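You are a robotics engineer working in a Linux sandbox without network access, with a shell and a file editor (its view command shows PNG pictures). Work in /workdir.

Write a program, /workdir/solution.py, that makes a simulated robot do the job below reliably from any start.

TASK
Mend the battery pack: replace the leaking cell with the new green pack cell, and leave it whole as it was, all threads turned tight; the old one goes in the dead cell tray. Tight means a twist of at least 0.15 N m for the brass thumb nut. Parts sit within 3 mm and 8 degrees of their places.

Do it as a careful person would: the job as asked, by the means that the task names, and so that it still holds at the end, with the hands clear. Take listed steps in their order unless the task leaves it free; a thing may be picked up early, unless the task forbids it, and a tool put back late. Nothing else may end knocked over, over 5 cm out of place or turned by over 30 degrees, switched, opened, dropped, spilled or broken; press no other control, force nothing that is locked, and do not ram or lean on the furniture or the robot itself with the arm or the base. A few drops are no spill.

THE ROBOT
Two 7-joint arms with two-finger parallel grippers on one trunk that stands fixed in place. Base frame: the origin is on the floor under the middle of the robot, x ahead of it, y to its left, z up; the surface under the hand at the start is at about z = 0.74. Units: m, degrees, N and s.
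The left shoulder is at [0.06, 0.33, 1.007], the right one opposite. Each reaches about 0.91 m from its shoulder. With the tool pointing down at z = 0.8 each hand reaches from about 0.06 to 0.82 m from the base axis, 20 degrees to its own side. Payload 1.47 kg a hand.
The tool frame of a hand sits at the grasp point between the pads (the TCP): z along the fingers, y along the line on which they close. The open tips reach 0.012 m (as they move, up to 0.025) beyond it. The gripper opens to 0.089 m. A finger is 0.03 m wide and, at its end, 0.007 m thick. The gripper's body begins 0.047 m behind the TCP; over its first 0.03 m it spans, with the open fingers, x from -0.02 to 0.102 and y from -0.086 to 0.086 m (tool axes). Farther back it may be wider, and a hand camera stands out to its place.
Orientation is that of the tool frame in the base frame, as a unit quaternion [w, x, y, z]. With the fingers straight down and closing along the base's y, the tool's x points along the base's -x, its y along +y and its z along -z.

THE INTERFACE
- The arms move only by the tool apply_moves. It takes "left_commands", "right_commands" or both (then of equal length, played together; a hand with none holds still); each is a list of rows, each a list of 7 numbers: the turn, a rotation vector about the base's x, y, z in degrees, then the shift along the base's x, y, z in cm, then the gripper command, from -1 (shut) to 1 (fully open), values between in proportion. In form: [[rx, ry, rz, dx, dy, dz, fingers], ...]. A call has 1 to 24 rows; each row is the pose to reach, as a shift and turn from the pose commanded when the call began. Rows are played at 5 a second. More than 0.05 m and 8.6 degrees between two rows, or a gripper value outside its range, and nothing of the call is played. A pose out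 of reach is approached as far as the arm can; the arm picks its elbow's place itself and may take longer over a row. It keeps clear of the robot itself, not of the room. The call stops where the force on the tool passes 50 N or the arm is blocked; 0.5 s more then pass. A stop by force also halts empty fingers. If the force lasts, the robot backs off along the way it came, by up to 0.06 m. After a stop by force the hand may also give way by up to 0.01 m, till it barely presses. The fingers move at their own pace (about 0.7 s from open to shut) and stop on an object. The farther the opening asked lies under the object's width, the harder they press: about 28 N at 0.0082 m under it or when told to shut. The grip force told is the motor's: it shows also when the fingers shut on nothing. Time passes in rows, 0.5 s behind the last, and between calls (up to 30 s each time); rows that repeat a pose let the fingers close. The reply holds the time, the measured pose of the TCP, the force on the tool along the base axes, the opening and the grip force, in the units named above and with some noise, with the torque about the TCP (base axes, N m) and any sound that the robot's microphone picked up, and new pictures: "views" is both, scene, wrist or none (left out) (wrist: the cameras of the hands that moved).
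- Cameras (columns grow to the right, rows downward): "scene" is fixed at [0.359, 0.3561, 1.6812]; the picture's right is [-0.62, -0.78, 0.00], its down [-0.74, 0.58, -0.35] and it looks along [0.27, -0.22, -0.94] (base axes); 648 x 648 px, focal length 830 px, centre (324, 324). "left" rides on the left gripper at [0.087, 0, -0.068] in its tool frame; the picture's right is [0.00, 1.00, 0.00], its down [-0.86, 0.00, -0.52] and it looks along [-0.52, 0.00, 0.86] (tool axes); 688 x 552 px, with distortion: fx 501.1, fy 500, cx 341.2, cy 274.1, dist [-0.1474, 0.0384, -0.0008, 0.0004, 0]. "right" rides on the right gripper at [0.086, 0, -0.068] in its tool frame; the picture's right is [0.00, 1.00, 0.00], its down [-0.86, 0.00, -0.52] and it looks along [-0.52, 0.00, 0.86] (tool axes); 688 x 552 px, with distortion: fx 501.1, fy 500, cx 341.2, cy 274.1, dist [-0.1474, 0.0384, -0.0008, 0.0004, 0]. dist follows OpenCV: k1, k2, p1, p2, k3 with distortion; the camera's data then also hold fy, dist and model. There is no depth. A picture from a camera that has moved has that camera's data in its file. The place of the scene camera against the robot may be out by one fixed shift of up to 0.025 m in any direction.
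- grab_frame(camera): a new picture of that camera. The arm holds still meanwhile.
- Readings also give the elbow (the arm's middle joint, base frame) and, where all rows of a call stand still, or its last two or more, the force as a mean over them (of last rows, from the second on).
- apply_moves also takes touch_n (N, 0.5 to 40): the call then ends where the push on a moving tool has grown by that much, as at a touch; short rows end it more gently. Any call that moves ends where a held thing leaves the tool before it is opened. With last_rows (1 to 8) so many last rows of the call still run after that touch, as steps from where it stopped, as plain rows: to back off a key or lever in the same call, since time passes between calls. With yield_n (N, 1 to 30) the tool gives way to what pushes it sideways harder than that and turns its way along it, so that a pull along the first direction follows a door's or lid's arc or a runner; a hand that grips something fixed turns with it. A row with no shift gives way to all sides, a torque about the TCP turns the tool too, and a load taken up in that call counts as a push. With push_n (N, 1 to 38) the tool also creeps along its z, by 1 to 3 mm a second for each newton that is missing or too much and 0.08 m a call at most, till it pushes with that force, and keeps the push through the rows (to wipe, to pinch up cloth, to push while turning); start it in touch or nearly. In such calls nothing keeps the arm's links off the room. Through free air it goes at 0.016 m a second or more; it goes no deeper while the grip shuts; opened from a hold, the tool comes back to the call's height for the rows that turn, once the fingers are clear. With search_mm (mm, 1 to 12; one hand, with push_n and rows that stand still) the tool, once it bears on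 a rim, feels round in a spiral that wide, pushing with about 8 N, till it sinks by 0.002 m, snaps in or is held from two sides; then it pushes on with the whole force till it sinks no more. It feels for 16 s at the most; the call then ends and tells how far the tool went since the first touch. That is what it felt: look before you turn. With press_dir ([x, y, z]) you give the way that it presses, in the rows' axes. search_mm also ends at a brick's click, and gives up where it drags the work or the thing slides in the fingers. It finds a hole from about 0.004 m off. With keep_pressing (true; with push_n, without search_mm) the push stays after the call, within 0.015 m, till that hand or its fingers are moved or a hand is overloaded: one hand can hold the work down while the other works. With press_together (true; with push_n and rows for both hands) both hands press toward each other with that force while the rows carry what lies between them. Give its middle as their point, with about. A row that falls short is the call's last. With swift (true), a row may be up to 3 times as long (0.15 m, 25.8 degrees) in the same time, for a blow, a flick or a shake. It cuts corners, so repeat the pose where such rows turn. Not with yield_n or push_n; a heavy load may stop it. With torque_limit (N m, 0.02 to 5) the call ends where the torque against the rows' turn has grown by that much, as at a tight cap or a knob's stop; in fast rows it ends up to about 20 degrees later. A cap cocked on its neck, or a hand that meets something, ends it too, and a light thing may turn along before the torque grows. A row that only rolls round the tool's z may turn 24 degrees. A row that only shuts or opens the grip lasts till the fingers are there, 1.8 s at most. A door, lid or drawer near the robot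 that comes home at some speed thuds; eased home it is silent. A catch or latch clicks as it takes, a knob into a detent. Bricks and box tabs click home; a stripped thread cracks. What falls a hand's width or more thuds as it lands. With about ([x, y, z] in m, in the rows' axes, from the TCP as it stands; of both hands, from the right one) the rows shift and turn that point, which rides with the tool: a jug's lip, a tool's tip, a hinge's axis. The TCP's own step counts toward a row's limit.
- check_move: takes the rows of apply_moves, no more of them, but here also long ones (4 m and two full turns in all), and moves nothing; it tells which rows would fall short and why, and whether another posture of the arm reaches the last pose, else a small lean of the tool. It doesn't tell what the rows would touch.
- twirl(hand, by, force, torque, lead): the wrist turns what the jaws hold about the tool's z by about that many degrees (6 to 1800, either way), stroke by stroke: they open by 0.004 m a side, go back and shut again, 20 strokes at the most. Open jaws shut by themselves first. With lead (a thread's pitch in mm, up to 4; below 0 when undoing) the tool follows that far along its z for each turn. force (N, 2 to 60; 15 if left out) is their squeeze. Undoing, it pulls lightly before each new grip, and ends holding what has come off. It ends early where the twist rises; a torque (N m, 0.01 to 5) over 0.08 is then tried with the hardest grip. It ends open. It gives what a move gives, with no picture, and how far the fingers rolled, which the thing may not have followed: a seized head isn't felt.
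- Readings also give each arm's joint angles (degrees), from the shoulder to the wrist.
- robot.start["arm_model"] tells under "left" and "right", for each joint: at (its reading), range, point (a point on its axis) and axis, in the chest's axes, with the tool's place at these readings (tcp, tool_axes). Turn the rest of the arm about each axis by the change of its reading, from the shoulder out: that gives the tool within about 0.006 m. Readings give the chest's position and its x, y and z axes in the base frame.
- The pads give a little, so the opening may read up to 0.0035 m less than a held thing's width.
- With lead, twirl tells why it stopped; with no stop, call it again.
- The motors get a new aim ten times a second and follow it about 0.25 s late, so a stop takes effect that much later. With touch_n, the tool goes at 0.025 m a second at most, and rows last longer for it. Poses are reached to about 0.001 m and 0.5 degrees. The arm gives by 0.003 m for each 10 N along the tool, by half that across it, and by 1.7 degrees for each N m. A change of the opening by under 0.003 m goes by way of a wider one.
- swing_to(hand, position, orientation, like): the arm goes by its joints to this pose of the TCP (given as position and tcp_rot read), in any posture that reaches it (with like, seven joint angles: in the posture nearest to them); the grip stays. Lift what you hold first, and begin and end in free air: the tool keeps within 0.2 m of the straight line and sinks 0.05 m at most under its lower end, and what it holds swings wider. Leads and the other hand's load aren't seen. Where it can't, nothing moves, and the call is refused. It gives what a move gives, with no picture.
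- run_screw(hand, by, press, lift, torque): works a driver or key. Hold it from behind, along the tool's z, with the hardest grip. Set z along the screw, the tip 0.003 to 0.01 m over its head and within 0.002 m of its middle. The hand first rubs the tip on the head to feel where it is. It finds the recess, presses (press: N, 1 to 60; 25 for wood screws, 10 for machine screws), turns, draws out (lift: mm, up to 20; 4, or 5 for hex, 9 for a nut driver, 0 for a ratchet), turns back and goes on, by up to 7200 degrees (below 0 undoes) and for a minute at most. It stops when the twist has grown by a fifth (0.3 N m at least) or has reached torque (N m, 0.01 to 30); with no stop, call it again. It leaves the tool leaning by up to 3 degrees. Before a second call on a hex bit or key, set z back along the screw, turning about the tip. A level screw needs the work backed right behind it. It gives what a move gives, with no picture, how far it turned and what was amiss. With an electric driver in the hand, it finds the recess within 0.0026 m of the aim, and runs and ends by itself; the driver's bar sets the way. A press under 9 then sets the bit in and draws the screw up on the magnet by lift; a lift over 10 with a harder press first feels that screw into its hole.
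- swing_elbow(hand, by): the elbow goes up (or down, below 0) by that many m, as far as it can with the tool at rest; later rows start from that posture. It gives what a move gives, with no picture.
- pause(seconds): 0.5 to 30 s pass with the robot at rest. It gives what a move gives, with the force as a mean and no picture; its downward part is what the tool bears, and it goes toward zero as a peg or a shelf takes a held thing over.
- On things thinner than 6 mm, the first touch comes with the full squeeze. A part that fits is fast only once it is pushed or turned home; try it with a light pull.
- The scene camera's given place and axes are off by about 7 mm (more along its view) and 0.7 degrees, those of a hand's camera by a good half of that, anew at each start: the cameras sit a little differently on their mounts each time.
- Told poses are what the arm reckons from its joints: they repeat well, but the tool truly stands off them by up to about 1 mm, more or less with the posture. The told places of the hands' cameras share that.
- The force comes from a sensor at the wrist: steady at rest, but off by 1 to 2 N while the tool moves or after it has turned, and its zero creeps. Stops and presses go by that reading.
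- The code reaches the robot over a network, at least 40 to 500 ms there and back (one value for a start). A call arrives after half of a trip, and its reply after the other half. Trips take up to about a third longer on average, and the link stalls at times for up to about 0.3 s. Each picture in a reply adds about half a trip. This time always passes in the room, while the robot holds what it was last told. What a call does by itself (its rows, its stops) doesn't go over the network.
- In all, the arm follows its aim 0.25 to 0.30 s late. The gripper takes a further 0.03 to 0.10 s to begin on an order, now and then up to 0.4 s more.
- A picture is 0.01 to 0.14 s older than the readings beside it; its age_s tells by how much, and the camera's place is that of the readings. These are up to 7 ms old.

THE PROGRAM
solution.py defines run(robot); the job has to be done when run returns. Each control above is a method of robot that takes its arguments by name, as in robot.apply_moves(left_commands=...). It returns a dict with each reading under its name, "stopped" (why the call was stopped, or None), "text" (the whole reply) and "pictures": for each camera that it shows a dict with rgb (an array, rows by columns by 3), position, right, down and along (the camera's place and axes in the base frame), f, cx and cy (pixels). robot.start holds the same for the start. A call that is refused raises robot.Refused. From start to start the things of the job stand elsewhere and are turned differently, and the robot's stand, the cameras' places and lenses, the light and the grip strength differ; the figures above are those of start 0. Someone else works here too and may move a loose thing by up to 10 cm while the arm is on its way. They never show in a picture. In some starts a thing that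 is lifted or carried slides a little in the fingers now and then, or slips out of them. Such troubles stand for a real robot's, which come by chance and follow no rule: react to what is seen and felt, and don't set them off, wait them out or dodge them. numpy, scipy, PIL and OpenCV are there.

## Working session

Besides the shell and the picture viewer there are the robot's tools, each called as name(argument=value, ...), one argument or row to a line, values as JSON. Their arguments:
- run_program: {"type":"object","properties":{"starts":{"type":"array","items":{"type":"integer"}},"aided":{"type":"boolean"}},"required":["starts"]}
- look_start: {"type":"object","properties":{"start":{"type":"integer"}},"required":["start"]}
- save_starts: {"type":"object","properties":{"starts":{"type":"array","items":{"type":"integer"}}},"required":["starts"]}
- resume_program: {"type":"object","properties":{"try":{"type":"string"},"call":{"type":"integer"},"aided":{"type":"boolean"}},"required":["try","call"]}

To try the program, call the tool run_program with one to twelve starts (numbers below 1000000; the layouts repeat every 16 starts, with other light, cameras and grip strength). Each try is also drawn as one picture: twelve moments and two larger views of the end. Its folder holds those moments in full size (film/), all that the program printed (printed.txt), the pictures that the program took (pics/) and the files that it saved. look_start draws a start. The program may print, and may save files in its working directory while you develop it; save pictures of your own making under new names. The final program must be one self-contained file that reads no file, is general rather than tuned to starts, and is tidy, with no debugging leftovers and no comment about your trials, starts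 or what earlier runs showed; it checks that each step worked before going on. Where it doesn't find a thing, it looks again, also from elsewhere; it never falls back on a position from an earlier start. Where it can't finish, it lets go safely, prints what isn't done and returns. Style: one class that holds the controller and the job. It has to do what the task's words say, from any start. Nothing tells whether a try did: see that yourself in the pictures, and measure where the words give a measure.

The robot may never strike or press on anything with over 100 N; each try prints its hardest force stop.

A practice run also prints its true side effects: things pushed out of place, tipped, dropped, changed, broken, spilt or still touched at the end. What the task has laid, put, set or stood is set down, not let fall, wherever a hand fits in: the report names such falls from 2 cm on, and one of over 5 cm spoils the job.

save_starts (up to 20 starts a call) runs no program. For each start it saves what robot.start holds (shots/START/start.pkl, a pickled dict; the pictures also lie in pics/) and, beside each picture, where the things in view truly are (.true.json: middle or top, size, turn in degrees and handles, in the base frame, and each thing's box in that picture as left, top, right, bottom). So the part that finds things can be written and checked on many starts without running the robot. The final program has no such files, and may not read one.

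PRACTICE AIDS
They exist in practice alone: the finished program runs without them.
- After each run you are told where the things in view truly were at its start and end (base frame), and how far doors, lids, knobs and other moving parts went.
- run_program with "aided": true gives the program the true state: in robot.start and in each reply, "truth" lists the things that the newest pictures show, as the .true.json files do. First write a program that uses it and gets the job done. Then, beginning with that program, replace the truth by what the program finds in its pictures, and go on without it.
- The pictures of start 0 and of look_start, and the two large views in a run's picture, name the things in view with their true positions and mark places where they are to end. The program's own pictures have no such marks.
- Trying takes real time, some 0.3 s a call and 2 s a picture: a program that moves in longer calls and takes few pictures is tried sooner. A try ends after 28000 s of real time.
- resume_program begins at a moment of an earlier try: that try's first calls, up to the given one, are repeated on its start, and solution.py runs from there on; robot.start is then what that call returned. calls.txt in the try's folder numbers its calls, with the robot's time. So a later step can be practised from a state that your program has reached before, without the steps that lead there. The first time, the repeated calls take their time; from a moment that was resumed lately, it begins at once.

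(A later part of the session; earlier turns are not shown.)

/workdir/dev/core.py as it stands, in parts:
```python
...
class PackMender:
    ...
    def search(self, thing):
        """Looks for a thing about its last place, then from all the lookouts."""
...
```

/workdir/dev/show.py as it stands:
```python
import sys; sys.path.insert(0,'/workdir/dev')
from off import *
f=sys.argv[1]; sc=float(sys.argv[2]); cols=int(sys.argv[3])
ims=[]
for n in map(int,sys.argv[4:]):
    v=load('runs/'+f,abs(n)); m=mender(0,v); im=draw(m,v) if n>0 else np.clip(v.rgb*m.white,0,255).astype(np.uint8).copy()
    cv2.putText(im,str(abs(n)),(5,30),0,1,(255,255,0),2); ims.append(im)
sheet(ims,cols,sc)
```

View /workdir/tmp/v.png

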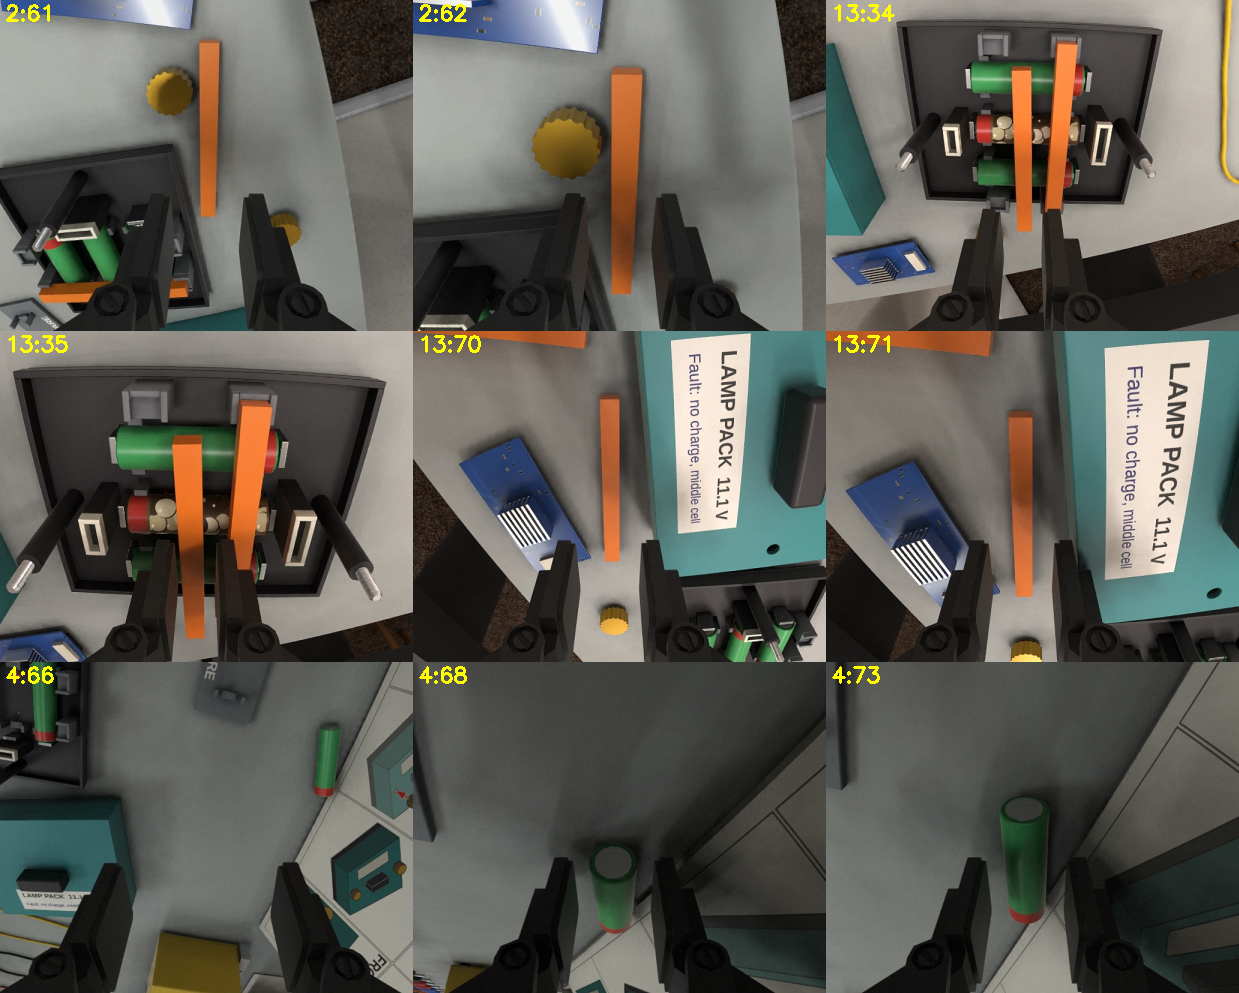

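```bash
cd /workdir; cat > dev/f.sh <<'E'
#!/bin/bash
# f.sh run firstline lastline [width]
sed -n $2,$3p /workdir/runs/$1/log.txt | grep -v "every row is in reach\|tuck<\|examine<\|<examine" | sed -E 's/<go//; s/ t=[0-9.]+//; s/stopped in row ([0-9]+) \((left|right) hand\):?/r\1/; s/ j[-0-9,]+//; s/(<[a-z_]+)<[a-z_<]+/\1/' | cut -c1-${4:-175}
E
chmod +x dev/f.sh; dev/f.sh 024_start2 372 381; echo ...; dev/f.sh 024_start2 801 818 210; echo ...; dev/f.sh 024_start12 699 716 210; echo ...; dev/f.sh 024_start4 984 1000; echo ...; grep -n "chose\|STEP" runs/024_start13/log.txt | sed -n '8,40p' | cut -c1-120
```

```text
   fit pack(table) v[33] [0.4618 0.2386 0.7407 | -97.9 0.0 0.0] sup 0.80 seen 0.61 d [0.0002 -0.0004 0.0000 | -0.0 0.0 0.0]
270 fingers<grip [2] l[0.4594 0.2198 0.8002 | 172.0 0.2 0.1] F[-2.1, -0.7, 3.0] T0.01 w0.01 sw19
271 load<pick_up pause[0.5] l[0.4594 0.2198 0.8002 | 172.0 0.2 0.1] F[-1.9, -0.6, 3.0] T0.02 w0.01 sw19
272 feel<pick_up [17, 20] l[0.4596 0.2200 0.8194 | 172.0 0.2 0.1] F[-0.1, -0.1, -0.3] T0.0 w0.01 sw17 HEARD pop
273 load<pick_up pause[0.5] l[0.4597 0.2201 0.8194 | 172.0 0.2 0.1] F[0.0, -0.1, -0.1] T0.0 w0.01 sw17
274 move<creep [5, 2.5] l[0.4595 0.2195 0.8015 | 172.0 0.2 0.1] F[0.2, 0.2, 0.7] T0.01 w0.01 sw19 STOP r5 
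275 move<creep [2, 2.5] l[0.4592 0.2196 0.8003 | 172.0 0.3 -0.0] F[2.5, 0.7, -3.1] T0.01 w0.01 sw19 HEARD snap STOP r2 
   gap of clamp bar: 0.10 mm
276 fingers<release [2] l[0.4593 0.2193 0.8007 | 172.0 0.3 -0.0] F[0.1, -0.4, 0.1] T0.01 w0.0168 sw19
TROUBLE the clamp bar does not come off
...
600 move<settle [2] l[0.3795 0.0717 0.8402 | 150.2 0.5 0.2] F[-0.1, 0.6, 0.1] T0.0 w0.0341 sw26
601 move<creep [14, 2.5] l[0.3794 0.0710 0.7757 | 150.2 0.6 0.2] F[0.0, -0.1, 0.0] T0.0 w0.0341 sw26
602 VIEW 91 look<reach_for
   fit board(table) v[91] [0.3797 0.0714 0.7405 | -30.0 -0.5 -0.0] sup 0.00 seen 0.80 d [0.0000 0.0000 0.0000 | 0.0 0.0 0.0]
TROUBLE the board is not where it was
603 move<recover [15] l[0.3799 0.0713 0.9108 | 150.2 0.6 0.1] F[0.0, 0.3, 0.1] T-0.01 w0.0341 sw29
604 fingers<search [2] l[0.3799 0.0713 0.9108 | 150.2 0.6 0.1] F[0.0, 0.2, -0.1] T-0.01 w0.0601 sw29
   locate board v[92, 93, 94] [0.3582 0.0221 0.7469 | -37.0 -0.2 0.6] 10 ['0.99/1.00/396'] [([0.357, 0.022, 0.75], -37.0, 0)]
612 fingers<reach_for [2] l[0.3750 0.0909 0.9409 | -75.2 -0.1 -0.1] F[-0.3, -0.2, 0.2] T-0.04 w0.0341 sw50 cpu2.4
   chose [0.3582 0.0221 0.7757 | -37.0 0.0 0.0] [0.0255 0.0253]
...
519 move<settle [2] l[0.5809 0.2407 0.8407 | -149.5 0.6 -0.1] F[0.0, -0.1, 0.1] T0.0 w0.034 sw24
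520 move<creep [14, 2.5] l[0.5801 0.2414 0.7761 | -150.0 0.1 0.3] F[0.1, 0.1, -0.1] T0.0 w0.034 sw25
521 VIEW 71 look<reach_for
   fit board(table) v[71] [0.5807 0.2412 0.7408 | -149.8 0.3 0.0] sup 0.00 seen 0.75 d [0.0000 -0.0000 0.0000 | 0.0 0.0 0.0]
TROUBLE the board is not where it was
522 move<recover [15] l[0.5801 0.2414 0.9105 | -149.9 0.1 0.3] F[-0.1, 0.0, -0.2] T0.0 w0.034 sw20
523 fingers<search [2] l[0.5800 0.2412 0.9106 | -149.9 0.1 0.3] F[-0.1, 0.0, 0.0] T0.0 w0.06 sw20
   locate board v[72, 73, 74] [0.5503 0.3288 0.7479 | -149.6 0.5 0.5] 10 ['0.98/0.89/354'] [([0.549, 0.327, 0.75], -150.0, 0)]
530 fingers<reach_for [2] l[0.5907 0.2239 0.9416 | 120.0 0.0 0.0] F[-0.1, 0.0, 0.1] T0.0 w0.034 sw13 cpu2.5
   chose [0.5504 0.3288 0.7761 | -149.6 0.0 0.0] [0.0298 0.018 ]
...
754 move<creep [15, 2.5] l[0.4813 0.1412 0.8138 | -165.4 -0.0 0.1] F[0.1, -0.5, 0.0] T0.0 w0.0455 sw53
755 VIEW 115 look<reach_for
   fit cover(table) v[115] [0.4811 0.1405 0.7407 | 14.6 0.0 0.0] sup 0.80 seen 0.80 d [-0.0003 -0.0000 0.0000 | -0.0 0.0 0.0]
756 move<settle [2] l[0.4813 0.1411 0.8139 | -165.4 -0.0 0.1] F[-0.1, -0.4, 0.2] T0.0 w0.0455 sw53
757 fingers<grip [2] l[0.4809 0.1400 0.8150 | -165.4 -0.0 0.1] F[-1.3, -0.8, 2.8] T0.05 w0.0159 sw53
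758 load<pick_up pause[0.5] l[0.4808 0.1400 0.8149 | -165.3 0.1 0.2] F[-0.1, 0.2, 2.2] T-0.01 w0.0159 sw53
759 feel<pick_up [17, 20] l[0.4806 0.1404 0.8342 | -165.4 -0.0 0.1] F[-0.3, 0.0, -1.3] T0.0 w0.0159 sw53
760 load<pick_up pause[0.5] l[0.4806 0.1405 0.8340 | -165.4 -0.0 0.1] F[-0.1, 0.0, -1.6] T0.0 w0.0159 sw53
761 move<creep [5, 2.5] l[0.4808 0.1401 0.8150 | -165.4 -0.0 0.1] F[-0.1, 0.0, -0.6] T0.01 w0.0159 sw54
   gap of cover: -15.90 mm
762 fingers<release [2] l[0.4809 0.1399 0.8153 | -165.4 -0.0 0.1] F[0.3, 0.1, 0.4] T0.0 w0.0365 sw54
TROUBLE the cover does not come off
763 move<recover [11] l[0.4812 0.1400 0.9103 | -165.4 -0.0 0.1] F[0.0, 0.4, 0.4] T0.0 w0.0365 sw54
765 move<travel [7] l[0.4357 0.3040 0.8806 | -164.9 0.0 -0.2] F[0.0, -0.6, 0.4] T-0.01 w0.0365 sw27
766 VIEW 116 look<put_on
   fit pack(table) v[116] [0.4367 0.3037 0.7407 | -86.8 0.0 0.0] sup 0.73 seen 0.76 d [0.0006 -0.0005 0.0000 | -0.0 0.0 0.0]
...
173:   chose [0.4740 -0.0071 0.8304 | -52.2 0.0 0.0] [0.015  0.0149 0.0148 0.0148]
253:   chose [0.6413 0.0017 0.7693 | -90.0 -0.1 0.0] [0.0328 0.0325 0.0322 0.0315]
264:== STEP 4 take off the cover call 201 t=385.6
266:   chose [0.4984 0.0504 0.8299 | -112.2 0.0 0.0] [0.015  0.0146]
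283:   chose [0.5408 0.2413 0.8144 | -105.0 -0.2 0.0] [0.034  0.0339 0.0339 0.0339]
294:== STEP 5 take off the board call 224 t=424.6
299:   chose [0.4956 0.0502 0.8114 | -110.5 0.0 0.0] [0.015  0.0043]
309:   chose [0.4956 0.0502 0.8114 | -110.5 0.0 0.0] [0.015  0.0043]
327:   chose [0.3909 0.2308 0.7686 | -90.0 -0.3 0.0] [0.0336 0.0333 0.0332 0.0331]
337:== STEP 6 take off the clamp bar call 258 t=475.7
339:   chose [0.5021 0.0675 0.7996 | 159.7 0.0 0.0] [0.0148 0.011 ]
343:   chose [0.5021 0.0675 0.7996 | 159.7 0.0 0.0] [0.0148 0.011 ]
363:   chose [0.4208 0.3319 0.7682 | 135.0 -0.1 0.0] [0.0311 0.0311 0.0311 0.0311]
388:   chose [0.4799 0.0526 0.7999 | 162.7 0.2 0.0] [-0.0034 -0.0037 -0.004  -0.0044]
410:   chose [0.4756 0.0538 0.7991 | 162.9 10.3 0.0] [-0.0034 -0.0037 -0.0038 -0.0044]
431:   chose [0.4797 0.0526 0.8001 | 162.8 0.1 0.0] [-0.0032 -0.0034 -0.0034 -0.0039]
451:   chose [0.4837 0.0513 0.7993 | 162.8 -9.8 0.0] [-0.0034 -0.0037 -0.004  -0.0044]
466:   chose [0.4293 0.3341 0.7673 | -75.0 -10.2 -0.0] [0.0292 0.029  0.029  0.0289]
483:== STEP 7 take off the clamp bar call 371 t=674.7
491:   chose [0.4862 0.0282 0.7996 | 160.7 0.0 0.0] [ 0.0046 -0.0028]
501:   chose [0.4862 0.0282 0.7996 | 160.7 0.0 0.0] [ 0.0046 -0.0028]
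517:   chose [0.4207 0.3419 0.7683 | 150.0 -0.4 0.0] [0.0308 0.0308 0.0307 0.0307]
527:== STEP 8 find the leaking cell call 406 t=735.0
541:== STEP 9 put the leaking cell in the tray call 409 t=739.7
543:   chose [0.4925 0.0468 0.7837 | -109.4 0.0 0.0] [ 0.0148 -0.0008]
547:   chose [0.4925 0.0468 0.7837 | -109.4 0.0 0.0] [ 0.0148 -0.0008]
571:   chose [0.6539 0.3799 0.7754 | 89.9 -0.2 -0.0] [0.015  0.0136 0.0136 0.0128]
590:== STEP 10 fit the new cell call 448 t=806.4
593:   chose [0.6567 0.0989 0.7716 | -97.2 0.3 -0.0] [0.0298 0.0297 0.0264 0.0264]
628:== STEP 11 fit the clamp bar call 476 t=855.4
631:   chose [0.4473 0.2280 0.7690 | -112.1 0.0 0.0] [0.0123 0.008  0.0077 0.0068]
655:   chose [0.4473 0.2274 0.7690 | 68.0 0.0 0.0] [0.0122 0.0079 0.0078 0.0067]
682:   chose [0.4457 0.2233 0.7686 | 68.0 -10.0 0.0] [0.0113 0.0076 0.0073 0.0064]
```

```bash
cd /workdir; dev/f.sh 024_start8 862 931 150 | grep -v "VIEW\|settle"
```

```text
   fit pack(table) v[89] [0.6395 0.1842 0.7403 | -57.0 0.0 0.0] sup 0.72 seen 0.62 d [0.0002 0.0000 0.0000 | 0.0 0.0 0.0]
   fit studs(pack) v[89] [0.6401 0.1843 0.7403 | -57.0 0.0 0.0] sup 0.52 seen 0.20 d [0.0003 0.0006 0.0000 | 0.0 0.0 0.0]
652 feel<seat [16, 2.5] l[0.6037 0.2380 0.8407 | -164.8 1.6 0.1] F[0.3, -0.1, 0.2] T-0.01 w0.0239 sw27 STOP r6 
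653 move<seat [4] l[0.6044 0.2384 0.8637 | -164.8 1.7 0.1] F[-0.1, 0.1, -0.6] T-0.01 w0.0239 sw26
654 move<travel [2] l[0.6040 0.2386 0.8631 | -165.1 0.9 0.0] F[0.1, -0.1, -0.4] T0.0 w0.0239 sw26
   gauge thumb nut v90 [-0.0000 0.0006 -0.0291 | -180.0 1.3 0.1] d[0.5 0.2 0. ] sup 0.62 score 15/14
   fit pack(table) v[90] [0.6400 0.1842 0.7403 | -57.0 0.0 0.0] sup 0.80 seen 0.71 d [-0.0000 -0.0001 0.0000 | -0.0 0.0 0.0]
   fit studs(pack) v[90] [0.6395 0.1842 0.7403 | -57.0 0.0 0.0] sup 1.00 seen 0.46 d [-0.0002 -0.0004 0.0000 | 0.0 0.0 0.0]
656 move<creep [5, 2.5] l[0.6039 0.2379 0.8454 | -164.9 1.4 -0.0] F[-0.1, -0.1, -0.3] T0.01 w0.0239 sw26
   gauge thumb nut v91 [0.0004 0.0008 -0.0295 | -180.0 2.0 0.1] d[ 0.5  0.2 -0.5] sup 0.55 score 12/13
   fit pack(table) v[91] [0.6397 0.1842 0.7403 | -57.0 0.0 0.0] sup 0.79 seen 0.63 d [0.0001 0.0001 0.0000 | 0.0 0.0 0.0]
   fit studs(pack) v[91] [0.6399 0.1841 0.7403 | -57.0 0.0 0.0] sup 0.60 seen 0.20 d [0.0002 0.0001 0.0000 | 0.0 0.0 0.0]
659 feel<seat [16, 2.5] l[0.6036 0.2386 0.8409 | -164.9 1.9 -0.2] F[0.2, -0.1, -0.1] T0.0 w0.0239 sw26 STOP r6 
660 move<seat [4] l[0.6041 0.2391 0.8638 | -164.9 1.9 -0.2] F[0.1, 0.2, -0.6] T0.0 w0.0239 sw26
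661 move<travel [2] l[0.6049 0.2370 0.8634 | -165.0 1.9 0.4] F[-0.1, 0.1, -0.4] T-0.01 w0.0239 sw25
   gauge thumb nut v92 [0.0002 0.0009 -0.0293 | -180.0 1.6 0.1] d[-0.2  0.   0.2] sup 0.76 score 22/15
   fit pack(table) v[92] [0.6399 0.1843 0.7403 | -57.0 0.0 0.0] sup 0.80 seen 0.68 d [-0.0002 0.0001 0.0000 | -0.0 0.0 0.0]
   fit studs(pack) v[92] [0.6395 0.1844 0.7403 | -57.0 0.0 0.0] sup 1.00 seen 0.47 d [-0.0002 -0.0003 -0.0000 | 0.0 0.0 0.0]
663 move<creep [5, 2.5] l[0.6044 0.2369 0.8456 | -164.5 1.9 0.3] F[0.0, 0.2, -0.4] T0.0 w0.0239 sw26
   gauge thumb nut v93 [0.0001 0.0009 -0.0290 | -180.0 1.8 0.1] d[-0.1  0.1  0.3] sup 0.63 score 16/14
   fit pack(table) v[93] [0.6394 0.1841 0.7403 | -57.0 0.0 0.0] sup 0.80 seen 0.63 d [0.0001 -0.0002 0.0000 | 0.0 0.0 0.0]
   fit studs(pack) v[93] [0.6398 0.1841 0.7403 | -57.0 0.0 0.0] sup 0.56 seen 0.19 d [0.0002 0.0004 -0.0000 | 0.0 0.0 0.0]
665 feel<seat [16, 2.5] l[0.6048 0.2366 0.8407 | -164.5 1.9 0.3] F[0.3, -0.1, 0.1] T-0.01 w0.0239 sw26 STOP r7 
666 move<seat [4] l[0.6047 0.2367 0.8634 | -164.6 1.8 -0.2] F[0.1, -0.1, -0.5] T0.0 w0.0239 sw25
667 move<travel [2] l[0.6030 0.2396 0.8629 | -164.9 1.9 0.4] F[0.1, -0.1, -0.5] T0.0 w0.0239 sw25
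   gauge thumb nut v94 [-0.0003 0.0010 -0.0290 | -180.0 1.4 0.1] d[-0.4  0.1  0. ] sup 0.65 score 17/18
   fit pack(table) v[94] [0.6400 0.1841 0.7403 | -57.0 0.0 0.0] sup 0.78 seen 0.70 d [0.0001 0.0001 0.0000 | -0.0 0.0 0.0]
   fit studs(pack) v[94] [0.6395 0.1841 0.7403 | -57.0 0.0 0.0] sup 0.94 seen 0.46 d [-0.0002 -0.0004 0.0000 | 0.0 0.0 0.0]
669 move<creep [5, 2.5] l[0.6026 0.2397 0.8454 | -164.9 1.3 -0.2] F[-0.1, 0.0, -0.2] T0.0 w0.0239 sw25
   gauge thumb nut v95 [-0.0002 0.0009 -0.0287 | -180.0 1.6 0.1] d[ 0.1 -0.1  0.3] sup 0.70 score 19/17
   fit pack(table) v[95] [0.6395 0.1842 0.7403 | -56.9 0.0 0.0] sup 0.80 seen 0.61 d [-0.0002 0.0000 0.0000 | 0.1 0.0 0.0]
   fit studs(pack) v[95] [0.6399 0.1843 0.7403 | -56.9 0.0 0.0] sup 0.68 seen 0.23 d [0.0002 0.0004 0.0000 | 0.0 0.0 0.0]
671 feel<seat [16, 2.5] l[0.6029 0.2400 0.8409 | -164.9 1.3 -0.1] F[0.0, -0.1, 0.1] T0.0 w0.0239 sw25 STOP r7 
672 move<seat [4] l[0.6027 0.2403 0.8628 | -164.9 1.3 -0.1] F[-0.2, 0.0, -0.3] T0.0 w0.0239 sw25
673 move<travel [2] l[0.6054 0.2394 0.8633 | -165.0 1.4 0.4] F[-0.1, -0.1, -0.3] T0.0 w0.0239 sw24
   gauge thumb nut v96 [-0.0000 0.0009 -0.0291 | -180.0 1.6 0.1] d[ 0.2 -0.  -0.4] sup 0.75 score 22/21
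   fit pack(table) v[96] [0.6397 0.1844 0.7403 | -57.0 0.0 0.0] sup 0.81 seen 0.68 d [-0.0002 -0.0001 0.0000 | -0.1 0.0 0.0]
   fit studs(pack) v[96] [0.6394 0.1844 0.7403 | -57.0 0.0 0.0] sup 1.00 seen 0.46 d [-0.0001 -0.0003 -0.0000 | 0.0 0.0 0.0]
675 move<creep [5, 2.5] l[0.6046 0.2394 0.8447 | -164.5 1.8 -0.2] F[0.0, 0.0, -0.6] T0.0 w0.0239 sw25
   gauge thumb nut v97 [-0.0004 0.0010 -0.0290 | -180.0 1.5 0.1] d[-0.4  0.1  0.1] sup 0.72 score 20/16
   fit pack(table) v[97] [0.6397 0.1841 0.7403 | -57.0 0.0 0.0] sup 0.76 seen 0.61 d [0.0004 0.0000 0.0000 | 0.0 0.0 0.0]
   fit studs(pack) v[97] [0.6402 0.1840 0.7403 | -57.0 0.0 0.0] sup 0.52 seen 0.17 d [0.0003 0.0004 0.0000 | 0.0 0.0 0.0]
680 feel<seat [16, 2.5] l[0.6056 0.2400 0.8408 | -164.9 1.3 -0.1] F[0.1, -0.1, 0.5] T0.02 w0.0239 sw25 STOP r7 
681 move<seat [4] l[0.6054 0.2395 0.8633 | -164.9 1.3 -0.1] F[0.2, 0.1, -0.4] T0.01 w0.0239 sw24
682 move<travel [2] l[0.6023 0.2379 0.8631 | -164.9 1.9 0.3] F[0.1, 0.1, -0.6] T0.02 w0.0239 sw24
   gauge thumb nut v98 [-0.0002 0.0010 -0.0291 | -180.0 1.5 0.1] d[ 0.2  0.  -0.1] sup 0.77 score 22/16
   fit pack(table) v[98] [0.6402 0.1844 0.7403 | -57.0 0.0 0.0] sup 0.78 seen 0.70 d [-0.0003 0.0002 0.0000 | -0.0 0.0 0.0]
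   fit studs(pack) v[98] [0.6395 0.1844 0.7403 | -57.0 0.0 0.0] sup 1.00 seen 0.46 d [-0.0004 -0.0006 -0.0000 | 0.0 0.0 0.0]
684 move<creep [5, 2.5] l[0.6023 0.2378 0.8454 | -164.9 1.3 0.3] F[-0.1, -0.1, -0.3] T-0.01 w0.0239 sw24
   gauge thumb nut v99 [0.0003 0.0011 -0.0291 | -180.0 1.7 0.1] d[0.5 0.1 0. ] sup 0.60 score 15/13
   fit pack(table) v[99] [0.6394 0.1841 0.7403 | -57.0 0.0 0.0] sup 0.81 seen 0.63 d [0.0002 -0.0003 0.0000 | 0.0 0.0 0.0]
   fit studs(pack) v[99] [0.6399 0.1841 0.7403 | -57.0 0.0 0.0] sup 0.68 seen 0.23 d [0.0002 0.0005 0.0000 | 0.0 0.0 0.0]
686 feel<seat [16, 2.5] l[0.6023 0.2376 0.8394 | -164.9 1.3 0.3] F[-0.2, 0.1, -0.2] T0.0 w0.0239 sw24 STOP r7 
687 move<seat [4] l[0.6027 0.2384 0.8638 | -164.9 1.3 -0.1] F[0.0, -0.1, -0.4] T-0.01 w0.0239 sw23
TROUBLE the thumb nut does not go into its place
```

```bash
cd /workdir; dev/f.sh 024_start8 846 862 150 | grep -v "VIEW\|settle"; echo ...; dev/f.sh 024_start8 932 1010 150 | grep -v "VIEW\|settle\|travel\|fit pack"; for s in 2 4 7 8 10 12 13 15; do echo -n "$s: "; grep "feel<seat<put_on<fasten\|gap of thumb" runs/024_start$s/log.txt | sed -E 's/.*l\[[0-9.]+ [0-9.]+ ([0-9.]+).*/\1/; s/ +gap of thumb nut://' | tr '\n' ' '; echo; done; python dev/show.py 024_start8 0.6 3 89 91 95 99 104 105
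```

```text
640 fingers<grip [2] l[0.7074 0.3103 0.7687 | 62.5 0.2 0.1] F[-0.3, 0.2, -0.1] T0.0 w0.0239 sw17
641 load<pick_up pause[0.5] l[0.7074 0.3103 0.7687 | 62.5 0.2 0.1] F[0.0, 0.1, -0.1] T0.0 w0.0239 sw17
642 feel<pick_up [17, 20] l[0.7076 0.3101 0.7886 | 62.5 0.2 0.1] F[0.1, 0.0, -0.4] T-0.01 w0.0239 sw18
643 load<pick_up pause[0.5] l[0.7075 0.3101 0.7885 | 62.5 0.2 0.1] F[-0.1, -0.1, -0.4] T0.0 w0.0239 sw18
644 move<pick_up [2] l[0.7074 0.3100 0.7990 | 62.5 0.2 0.1] F[-0.1, -0.1, -0.2] T0.0 w0.0239 sw18
645 move<travel [7] l[0.7075 0.3105 0.8699 | 62.5 0.2 0.1] F[0.0, -0.2, -0.4] T-0.01 w0.0239 sw17
646 move<travel [20] l[0.6038 0.2383 0.8701 | -165.2 0.4 -0.1] F[0.0, -0.1, -0.2] T0.0 w0.0239 sw27
   gauge thumb nut v88 [-0.0007 0.0002 -0.0287 | 180.0 0.5 0.0] d[-0.8  0.2 -0.3] sup 0.48 score 8/8
   fit pack(table) v[88] [0.6393 0.1836 0.7403 | -57.0 0.0 0.0] sup 0.78 seen 0.72 d [0.0011 0.0002 0.0000 | 0.1 0.0 0.0]
   fit studs(pack) v[88] [0.6394 0.1843 0.7403 | -57.0 0.0 0.0] sup 1.00 seen 0.47 d [-0.0006 0.0005 0.0000 | 0.0 0.0 0.0]
649 move<creep [5, 2.5] l[0.6038 0.2379 0.8447 | -164.8 0.4 0.3] F[0.2, 0.1, -0.7] T0.01 w0.0239 sw27
   gauge thumb nut v89 [-0.0005 0.0004 -0.0291 | -180.0 1.2 0.0] d[ 0.3  0.2 -0.4] sup 0.56 score 13/13
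   fit pack(table) v[89] [0.6395 0.1842 0.7403 | -57.0 0.0 0.0] sup 0.72 seen 0.62 d [0.0002 0.0000 0.0000 | 0.0 0.0 0.0]
...
688 move<recover [6] l[0.6027 0.2381 0.9107 | -164.9 1.3 -0.1] F[0.1, -0.1, -0.3] T-0.01 w0.0239 sw22
   gauge thumb nut v100 [0.0004 0.0011 -0.0295 | -180.0 1.3 0.1] d[ 0.1  0.1 -0.5] sup 0.64 score 16/16
   chose [0.5501 0.2702 0.7698 | -60.0 1.3 0.0] [0.0355 0.0353 0.0353 0.0353]
   gauge thumb nut v101 [0.0022 0.0011 -0.0291 | -180.0 1.3 0.1] d[ 1.8 -0.   0.4] sup 0.79 score 17/12
696 move<creep [6, 2.5] l[0.5492 0.2716 0.7825 | -59.9 1.8 0.3] F[-0.1, -0.1, -0.3] T-0.01 w0.0239 sw38
697 feel<set_down [22, 2.5] l[0.5495 0.2715 0.7689 | -59.9 1.8 0.3] F[0.2, 0.1, 0.0] T0.0 w0.0239 sw38 STOP r14
698 fingers<release [2] l[0.5495 0.2716 0.7689 | -59.9 1.8 0.3] F[0.1, 0.1, 0.0] T0.0 w0.0361 sw38
699 move<set_down [4] l[0.5493 0.2714 0.8087 | -59.9 1.8 0.3] F[0.1, -0.2, 0.1] T0.0 w0.0361 sw37
700 fingers<search [2] l[0.5492 0.2714 0.8085 | -59.9 1.8 0.3] F[0.0, -0.1, 0.1] T0.01 w0.06 sw37
   locate thumb nut v[102, 103, 104] [0.5504 0.2728 0.7500 | 128.0 0.2 0.6] 40 ['0.84/1.00/56'] [([0.548, 0.273, 0.747], 6.0, 0), ([0.698, 0.423, 0.74
709 fingers<reach_for [2] l[0.5606 0.2530 0.9405 | 119.8 -0.3 0.0] F[0.1, 0.3, 0.1] T0.0 w0.046 sw17 cpu7.9
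   chose [0.5504 0.2727 0.7683 | -52.0 0.0 0.0] [0.0296 0.0212 0.0155 0.0141]
   fit thumb nut(table) v[105] [0.5504 0.2723 0.7403 | 127.9 0.0 0.0] sup 0.96 seen 1.00 d [-0.0003 0.0002 0.0000 | -0.1 0.0 0.0]
715 move<creep [14, 2.5] l[0.5501 0.2725 0.7682 | -52.1 0.1 0.1] F[0.0, 0.2, 0.0] T0.0 w0.046 sw32
   fit thumb nut(table) v[106] [0.5507 0.2722 0.7403 | 128.1 0.0 0.0] sup 0.78 seen 1.00 d [-0.0003 -0.0002 0.0000 | 0.2 0.0 0.0]
717 fingers<grip [2] l[0.5502 0.2726 0.7686 | -52.1 0.1 0.1] F[0.4, 0.4, 0.4] T0.0 w0.0237 sw32
718 load<pick_up pause[0.5] l[0.5501 0.2725 0.7686 | -52.1 0.1 0.1] F[0.4, 0.4, 0.5] T-0.01 w0.0237 sw32
719 feel<pick_up [17, 20] l[0.5504 0.2724 0.7886 | -52.1 0.1 0.1] F[-0.1, -0.1, -0.4] T0.01 w0.0239 sw31
720 load<pick_up pause[0.5] l[0.5505 0.2723 0.7886 | -52.1 0.1 0.1] F[-0.2, -0.1, -0.4] T0.0 w0.0239 sw31
721 move<pick_up [2] l[0.5506 0.2728 0.7984 | -52.1 0.1 -0.4] F[0.0, -0.1, -0.7] T-0.01 w0.0239 sw31
   gauge thumb nut v107 [0.0001 0.0003 -0.0364 | -180.0 1.3 0.0] d[-0.5  0.3 -8.1] sup 0.19 score -5/17
   fit studs(pack) v[107] [0.6394 0.1843 0.7403 | -57.0 0.0 0.0] sup 1.00 seen 0.47 d [-0.0002 -0.0004 0.0000 | 0.0 0.0 0.0]
726 move<creep [5, 2.5] l[0.6033 0.2374 0.8526 | -164.9 1.6 -0.1] F[-0.1, 0.1, -0.4] T0.0 w0.0239 sw18
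   gauge thumb nut v108 [0.0002 0.0005 -0.0364 | -180.0 1.9 0.0] d[ 0.   0.2 -0. ] sup 0.63 score 17/12
   fit studs(pack) v[108] [0.6401 0.1843 0.7403 | -57.0 0.0 0.0] sup 0.56 seen 0.20 d [0.0003 0.0004 0.0000 | 0.0 0.0 0.0]
729 feel<seat [16, 2.5] l[0.6046 0.2383 0.8475 | -164.9 1.6 -0.1] F[0.2, -0.2, 0.1] T0.0 w0.0239 sw19 STOP r7 
730 move<seat [4] l[0.6049 0.2386 0.8709 | -164.9 1.6 -0.1] F[0.0, -0.2, -0.5] T0.0 w0.0239 sw18
   gauge thumb nut v109 [-0.0004 0.0007 -0.0363 | -180.0 1.7 0.0] d[-0.6  0.2  0.1] sup 0.77 score 25/22
   fit studs(pack) v[109] [0.6396 0.1844 0.7403 | -57.0 0.0 0.0] sup 0.97 seen 0.50 d [-0.0003 -0.0004 -0.0000 | 0.0 0.0 0.0]
734 move<creep [5, 2.5] l[0.6025 0.2384 0.8530 | -164.9 1.7 0.3] F[-0.2, -0.1, -0.3] T0.0 w0.0239 sw18
   gauge thumb nut v110 [-0.0003 0.0007 -0.0360 | -180.0 1.7 0.0] d[0.1 0.  0.3] sup 0.69 score 20/19
   fit studs(pack) v[110] [0.6397 0.1843 0.7403 | -57.0 0.0 0.0] sup 0.56 seen 0.21 d [0.0001 0.0002 0.0000 | 0.0 0.0 0.0]
738 feel<seat [16, 2.5] l[0.6026 0.2380 0.8471 | -164.9 1.6 0.3] F[-0.2, 0.0, 0.1] T-0.01 w0.0239 sw18 STOP r6 
739 move<seat [4] l[0.6033 0.2391 0.8705 | -164.9 1.6 0.3] F[0.1, -0.1, -0.2] T0.0 w0.0239 sw17
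   gauge thumb nut v111 [-0.0008 0.0007 -0.0360 | -180.0 1.4 0.0] d[-0.5 -0.  -0. ] sup 0.85 score 28/25
   fit studs(pack) v[111] [0.6398 0.1845 0.7403 | -57.1 0.0 0.0] sup 1.00 seen 0.47 d [-0.0001 -0.0002 0.0000 | 0.0 0.0 0.0]
742 move<creep [5, 2.5] l[0.6034 0.2363 0.8516 | -165.0 1.6 0.3] F[0.0, -0.1, -0.4] T0.01 w0.0239 sw17
   gauge thumb nut v112 [-0.0000 0.0008 -0.0359 | -180.0 1.9 0.1] d[0.8 0.2 0.2] sup 0.62 score 17/14
2: 0.8398 0.8408 0.8396 0.8403 0.8356  5.98 mm  -61.50 mm 0.8392 0.8349  5.05 mm 
4: 0.8406 0.8394 0.8405 0.8395 0.8405 0.8351  5.36 mm 0.8407 0.8411 0.8414 0.8412 0.8412 0.8359  4.27 mm 
7: 0.8396 0.8395 0.8405 0.8402 0.8403 0.8347  4.09 mm 0.8402 0.8400 0.8392 0.8404 0.8402 0.8350  4.85 mm 
8: 0.8407 0.8409 0.8407 0.8409 0.8408 0.8394 0.8475 0.8471 0.8475 0.8475 0.8474 0.8420  4.10 mm 0.8407 0.8408 0.8407 0.8407 0.8406 0.8395  7.50 mm 
10: 0.8400 0.8398 0.8398 0.8407 0.8406 0.8354  5.29 mm 0.8411 0.8413 0.8406 0.8408 0.8411 0.8355  5.17 mm 
12: 0.8396 0.8403 0.8405 0.8406 0.8407 0.8351  4.11 mm 0.8407 0.8402 0.8408 0.8412 0.8408 0.8387  7.23 mm 
13: 0.8395 0.8395 0.8394 0.8402 0.8404 0.8350  4.73 mm 833 t=1509.3 feel<seat<put_on<fasten [16, 2.5] l[0.4705 -0.0120 0.8404 | -164.8 0.6 -0.0] F[-0.6, -0.2, 0.3] T0.0 w0.0235 sw19 j80,28,-44,111,24,50,39 STOP stopped in row 5 (left hand):  839 t=1516.9 feel<seat<put_on<fasten [16, 2.5] l[0.4709 -0.0118 0.8407 | -164.8 1.1 0.4] F[0.3, -0.1, 0.1] T0.0 w0.0235 sw18 j79,27,-43,112,23,49,39 STOP stopped in row 6 (left hand):  846 t=1525.7 feel<seat<put_on<fasten [16, 2.5] l[0.4696 -0.0127 0.8397 | -164.8 0.7 0.1] F[-0.4, -0.1, -0.2] T0.0 w0.0235 sw18 j79,27,-42,111,23,50,40 STOP stopped in row 6 (left hand):  854 t=1535.4 feel<seat<put_on<fasten [16, 2.5] l[0.4716 -0.0096 0.8406 | -165.2 0.2 0.1] F[0.7,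 0.1, 0.2] T0.01 w0.0235 sw18 j77,27,-42,111,23,50,39 STOP stopped in row 6 (left hand):  861 t=1543.8 feel<seat<put_on<fasten [16, 2.5] l[0.4716 -0.0118 0.8408 | -164.7 0.6 -0.0] F[0.2, -0.4, 0.2] T-0.01 w0.0235 sw18 j77,27,-41,111,22,50,40 STOP stopped in row 5 (left hand):  869 t=1554.4 feel<seat<put_on<fasten [16, 2.5] l[0.4681 -0.0112 0.8352 | -165.2 0.1 -0.1] F[0.3, -0.4, -0.4] T-0.01 w0.0235 sw17 j76,27,-40,112,22,49,40 STOP stopped in row 9 (left hand):   5.19 mm 
15: 0.8354  5.08 mm 0.8379 0.8378 0.8369 0.8381 0.8380 0.8322  4.32 mm 
```

View /workdir/tmp/v.png

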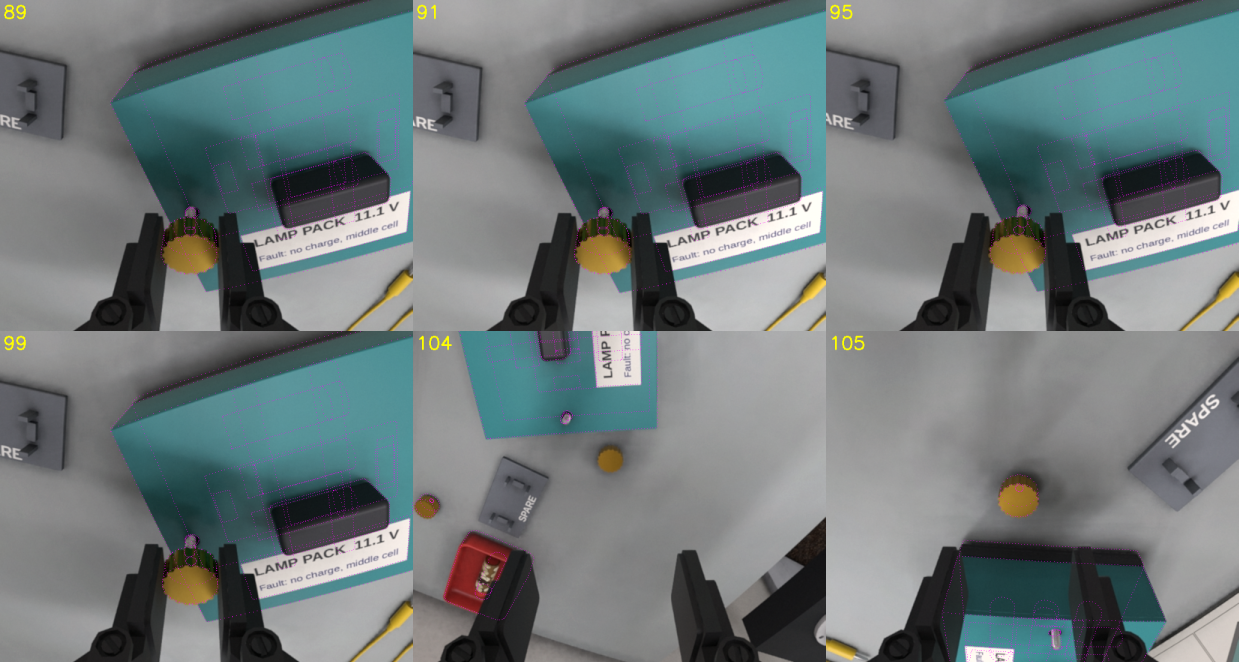

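```bash
cd /workdir; for r in 022_start0 022_start3 023_start0 023_start3 023_start6 023_start10; do echo -n "$r: "; awk '/STEP/ {s=$0} s ~ /thumb nut/ && (/feel<seat/ || /gap of thumb/)' runs/$r/log.txt | sed -E 's/.*l\[[-0-9.]+ [-0-9.]+ ([0-9.]+).*/\1/; s/ +gap of thumb nut://' | tr '\n' ' '; echo; done
python - <<'E'
import re,glob,numpy as np
for f in sorted(glob.glob('runs/024_start*/log.txt')):
    L=open(f).read().split('\n'); out=[]; prev=''
    for i,l in enumerate(L):
        if 'gauge thumb nut' in l:
            who=L[i-1].split()[-1][:22]
            m=re.search(r'\[(\S+) (\S+) (\S+) \| (\S+) (\S+)',l)
            if who!=prev: out.append(f"{who[:4]}({1000*float(m[1]):.1f},{1000*float(m[2]):.1f},{1000*float(m[3]):.1f})")
            prev=who
    print(f[9:16],' '.join(out[:8]))
E
grep -h "mount" runs/024_start*/log.txt | awk 'NR%2==0'; grep -n "^NUT" -A4 src_023/a_head.py
```

```text
022_start0: 
022_start3: 
023_start0: 
023_start3: 0.8369  5.18 mm 0.8351  3.95 mm 0.8409 0.8408  6.63 mm 
023_start6: 0.8406 0.8404 0.8408 0.8409 0.8408 0.8353  4.09 mm 0.8409 0.8400 0.8407 0.8393 0.8408 0.8355  5.03 mm 0.8402 0.8403 0.8407 0.8396 0.8406 0.8353  5.02 mm 
023_start10: 
start0/ park(1.2,0.3,-28.3)
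start1/ park(0.3,-0.2,-28.0) set_(-0.6,-0.1,-28.1) park(1.2,-0.2,-28.4) set_(1.4,-0.1,-28.5)
start10 park(-0.1,-0.2,-27.9) set_(-0.1,-0.4,-27.6) park(0.8,-0.3,-28.5) set_(0.8,-0.3,-28.5) aim<(0.8,0.3,-28.3)
start12 park(0.9,0.3,-28.3) set_(0.3,0.2,-28.5) park(0.1,0.2,-28.4) aim<(1.5,-0.4,-27.9)
start13 park(0.3,-0.3,-27.8) set_(0.6,-0.5,-27.6) park(0.6,-0.3,-28.9) set_(1.3,-0.1,-28.8) aim<(0.5,0.2,-28.0)
start14 park(1.6,-0.0,-28.6)
start15 park(1.3,0.3,-28.2) set_(1.5,0.5,-27.9) park(0.5,0.4,-28.0) set_(0.6,0.5,-28.4) aim<(-1.5,-0.1,-28.3)
start2/ park(1.8,0.4,-28.0) set_(1.8,0.7,-27.8) park(0.9,0.4,-28.3) set_(1.3,0.1,-29.1) aim<(-2.3,0.1,-28.6) park(-0.7,0.4,-29.3) set_(-0.0,0.6,-29.4) aim<(1.0,0.1,-27.9)
start4/ park(2.0,-0.2,-27.7) set_(1.9,-0.2,-27.1) park(2.4,-0.1,-27.6) set_(2.3,0.1,-27.5) aim<(-0.8,0.3,-28.5)
start5/ park(0.6,-0.1,-28.2) set_(1.8,0.1,-28.3) park(-0.3,-0.1,-28.4) set_(0.7,-0.3,-28.8)
start7/ park(-0.6,-0.2,-28.2) set_(0.4,-0.3,-28.5) park(-1.2,-0.1,-28.2) aim<(1.1,-0.0,-27.6)
start8/ park(1.7,0.1,-27.8) set_(4.0,0.2,-29.8) aim<(-0.7,0.2,-28.7) park(0.4,1.1,-29.5) set_(2.2,1.1,-29.1) aim<(0.1,0.3,-36.4)
   mount [0.0010 0.0006 -0.0019 | -0.1 0.1 0.6] table 0.7406
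   mount [-0.0004 0.0068 0.0042 | -0.3 0.3 0.6] table 0.7404999999999999
   mount [0.0020 0.0015 0.0073 | -0.4 -0.4 -0.2] table 0.7406
   mount [-0.0001 -0.0032 -0.0010 | -0.2 -0.3 -0.0] table 0.7411
   mount [0.0035 -0.0036 -0.0076 | 0.3 0.1 0.1] table 0.7404
   mount [-0.0002 0.0026 -0.0004 | 0.2 0.1 -0.2] table 0.7407
   mount [-0.0041 0.0020 0.0048 | -0.3 0.4 -0.1] table 0.7404999999999999
   mount [-0.0001 0.0043 0.0039 | -0.5 -0.3 0.1] table 0.7407
   mount [0.0023 0.0033 -0.0037 | 0.4 -0.4 0.2] table 0.7407
   mount [0.0044 0.0022 0.0033 | -0.2 -0.3 0.3] table 0.7408
   mount [0.0005 0.0002 -0.0029 | 0.4 0.1 -0.0] table 0.7407
   mount [0.0061 -0.0060 -0.0083 | 0.1 0.1 -0.2] table 0.7403
135:NUT = dict(slack=STANDING, clipped=False, shape=[
136-    (post(0.0116, 0.004, 0.0151), 'brass'),
137-    (post(0.0116, 0.0152, 0.0152), 'brass'),
138-    (post(0.006, 0, 0.004), None)],
139-    width=0.0236, opening=0.036, grip=0.028, entry=0.011, force=2.5)
```

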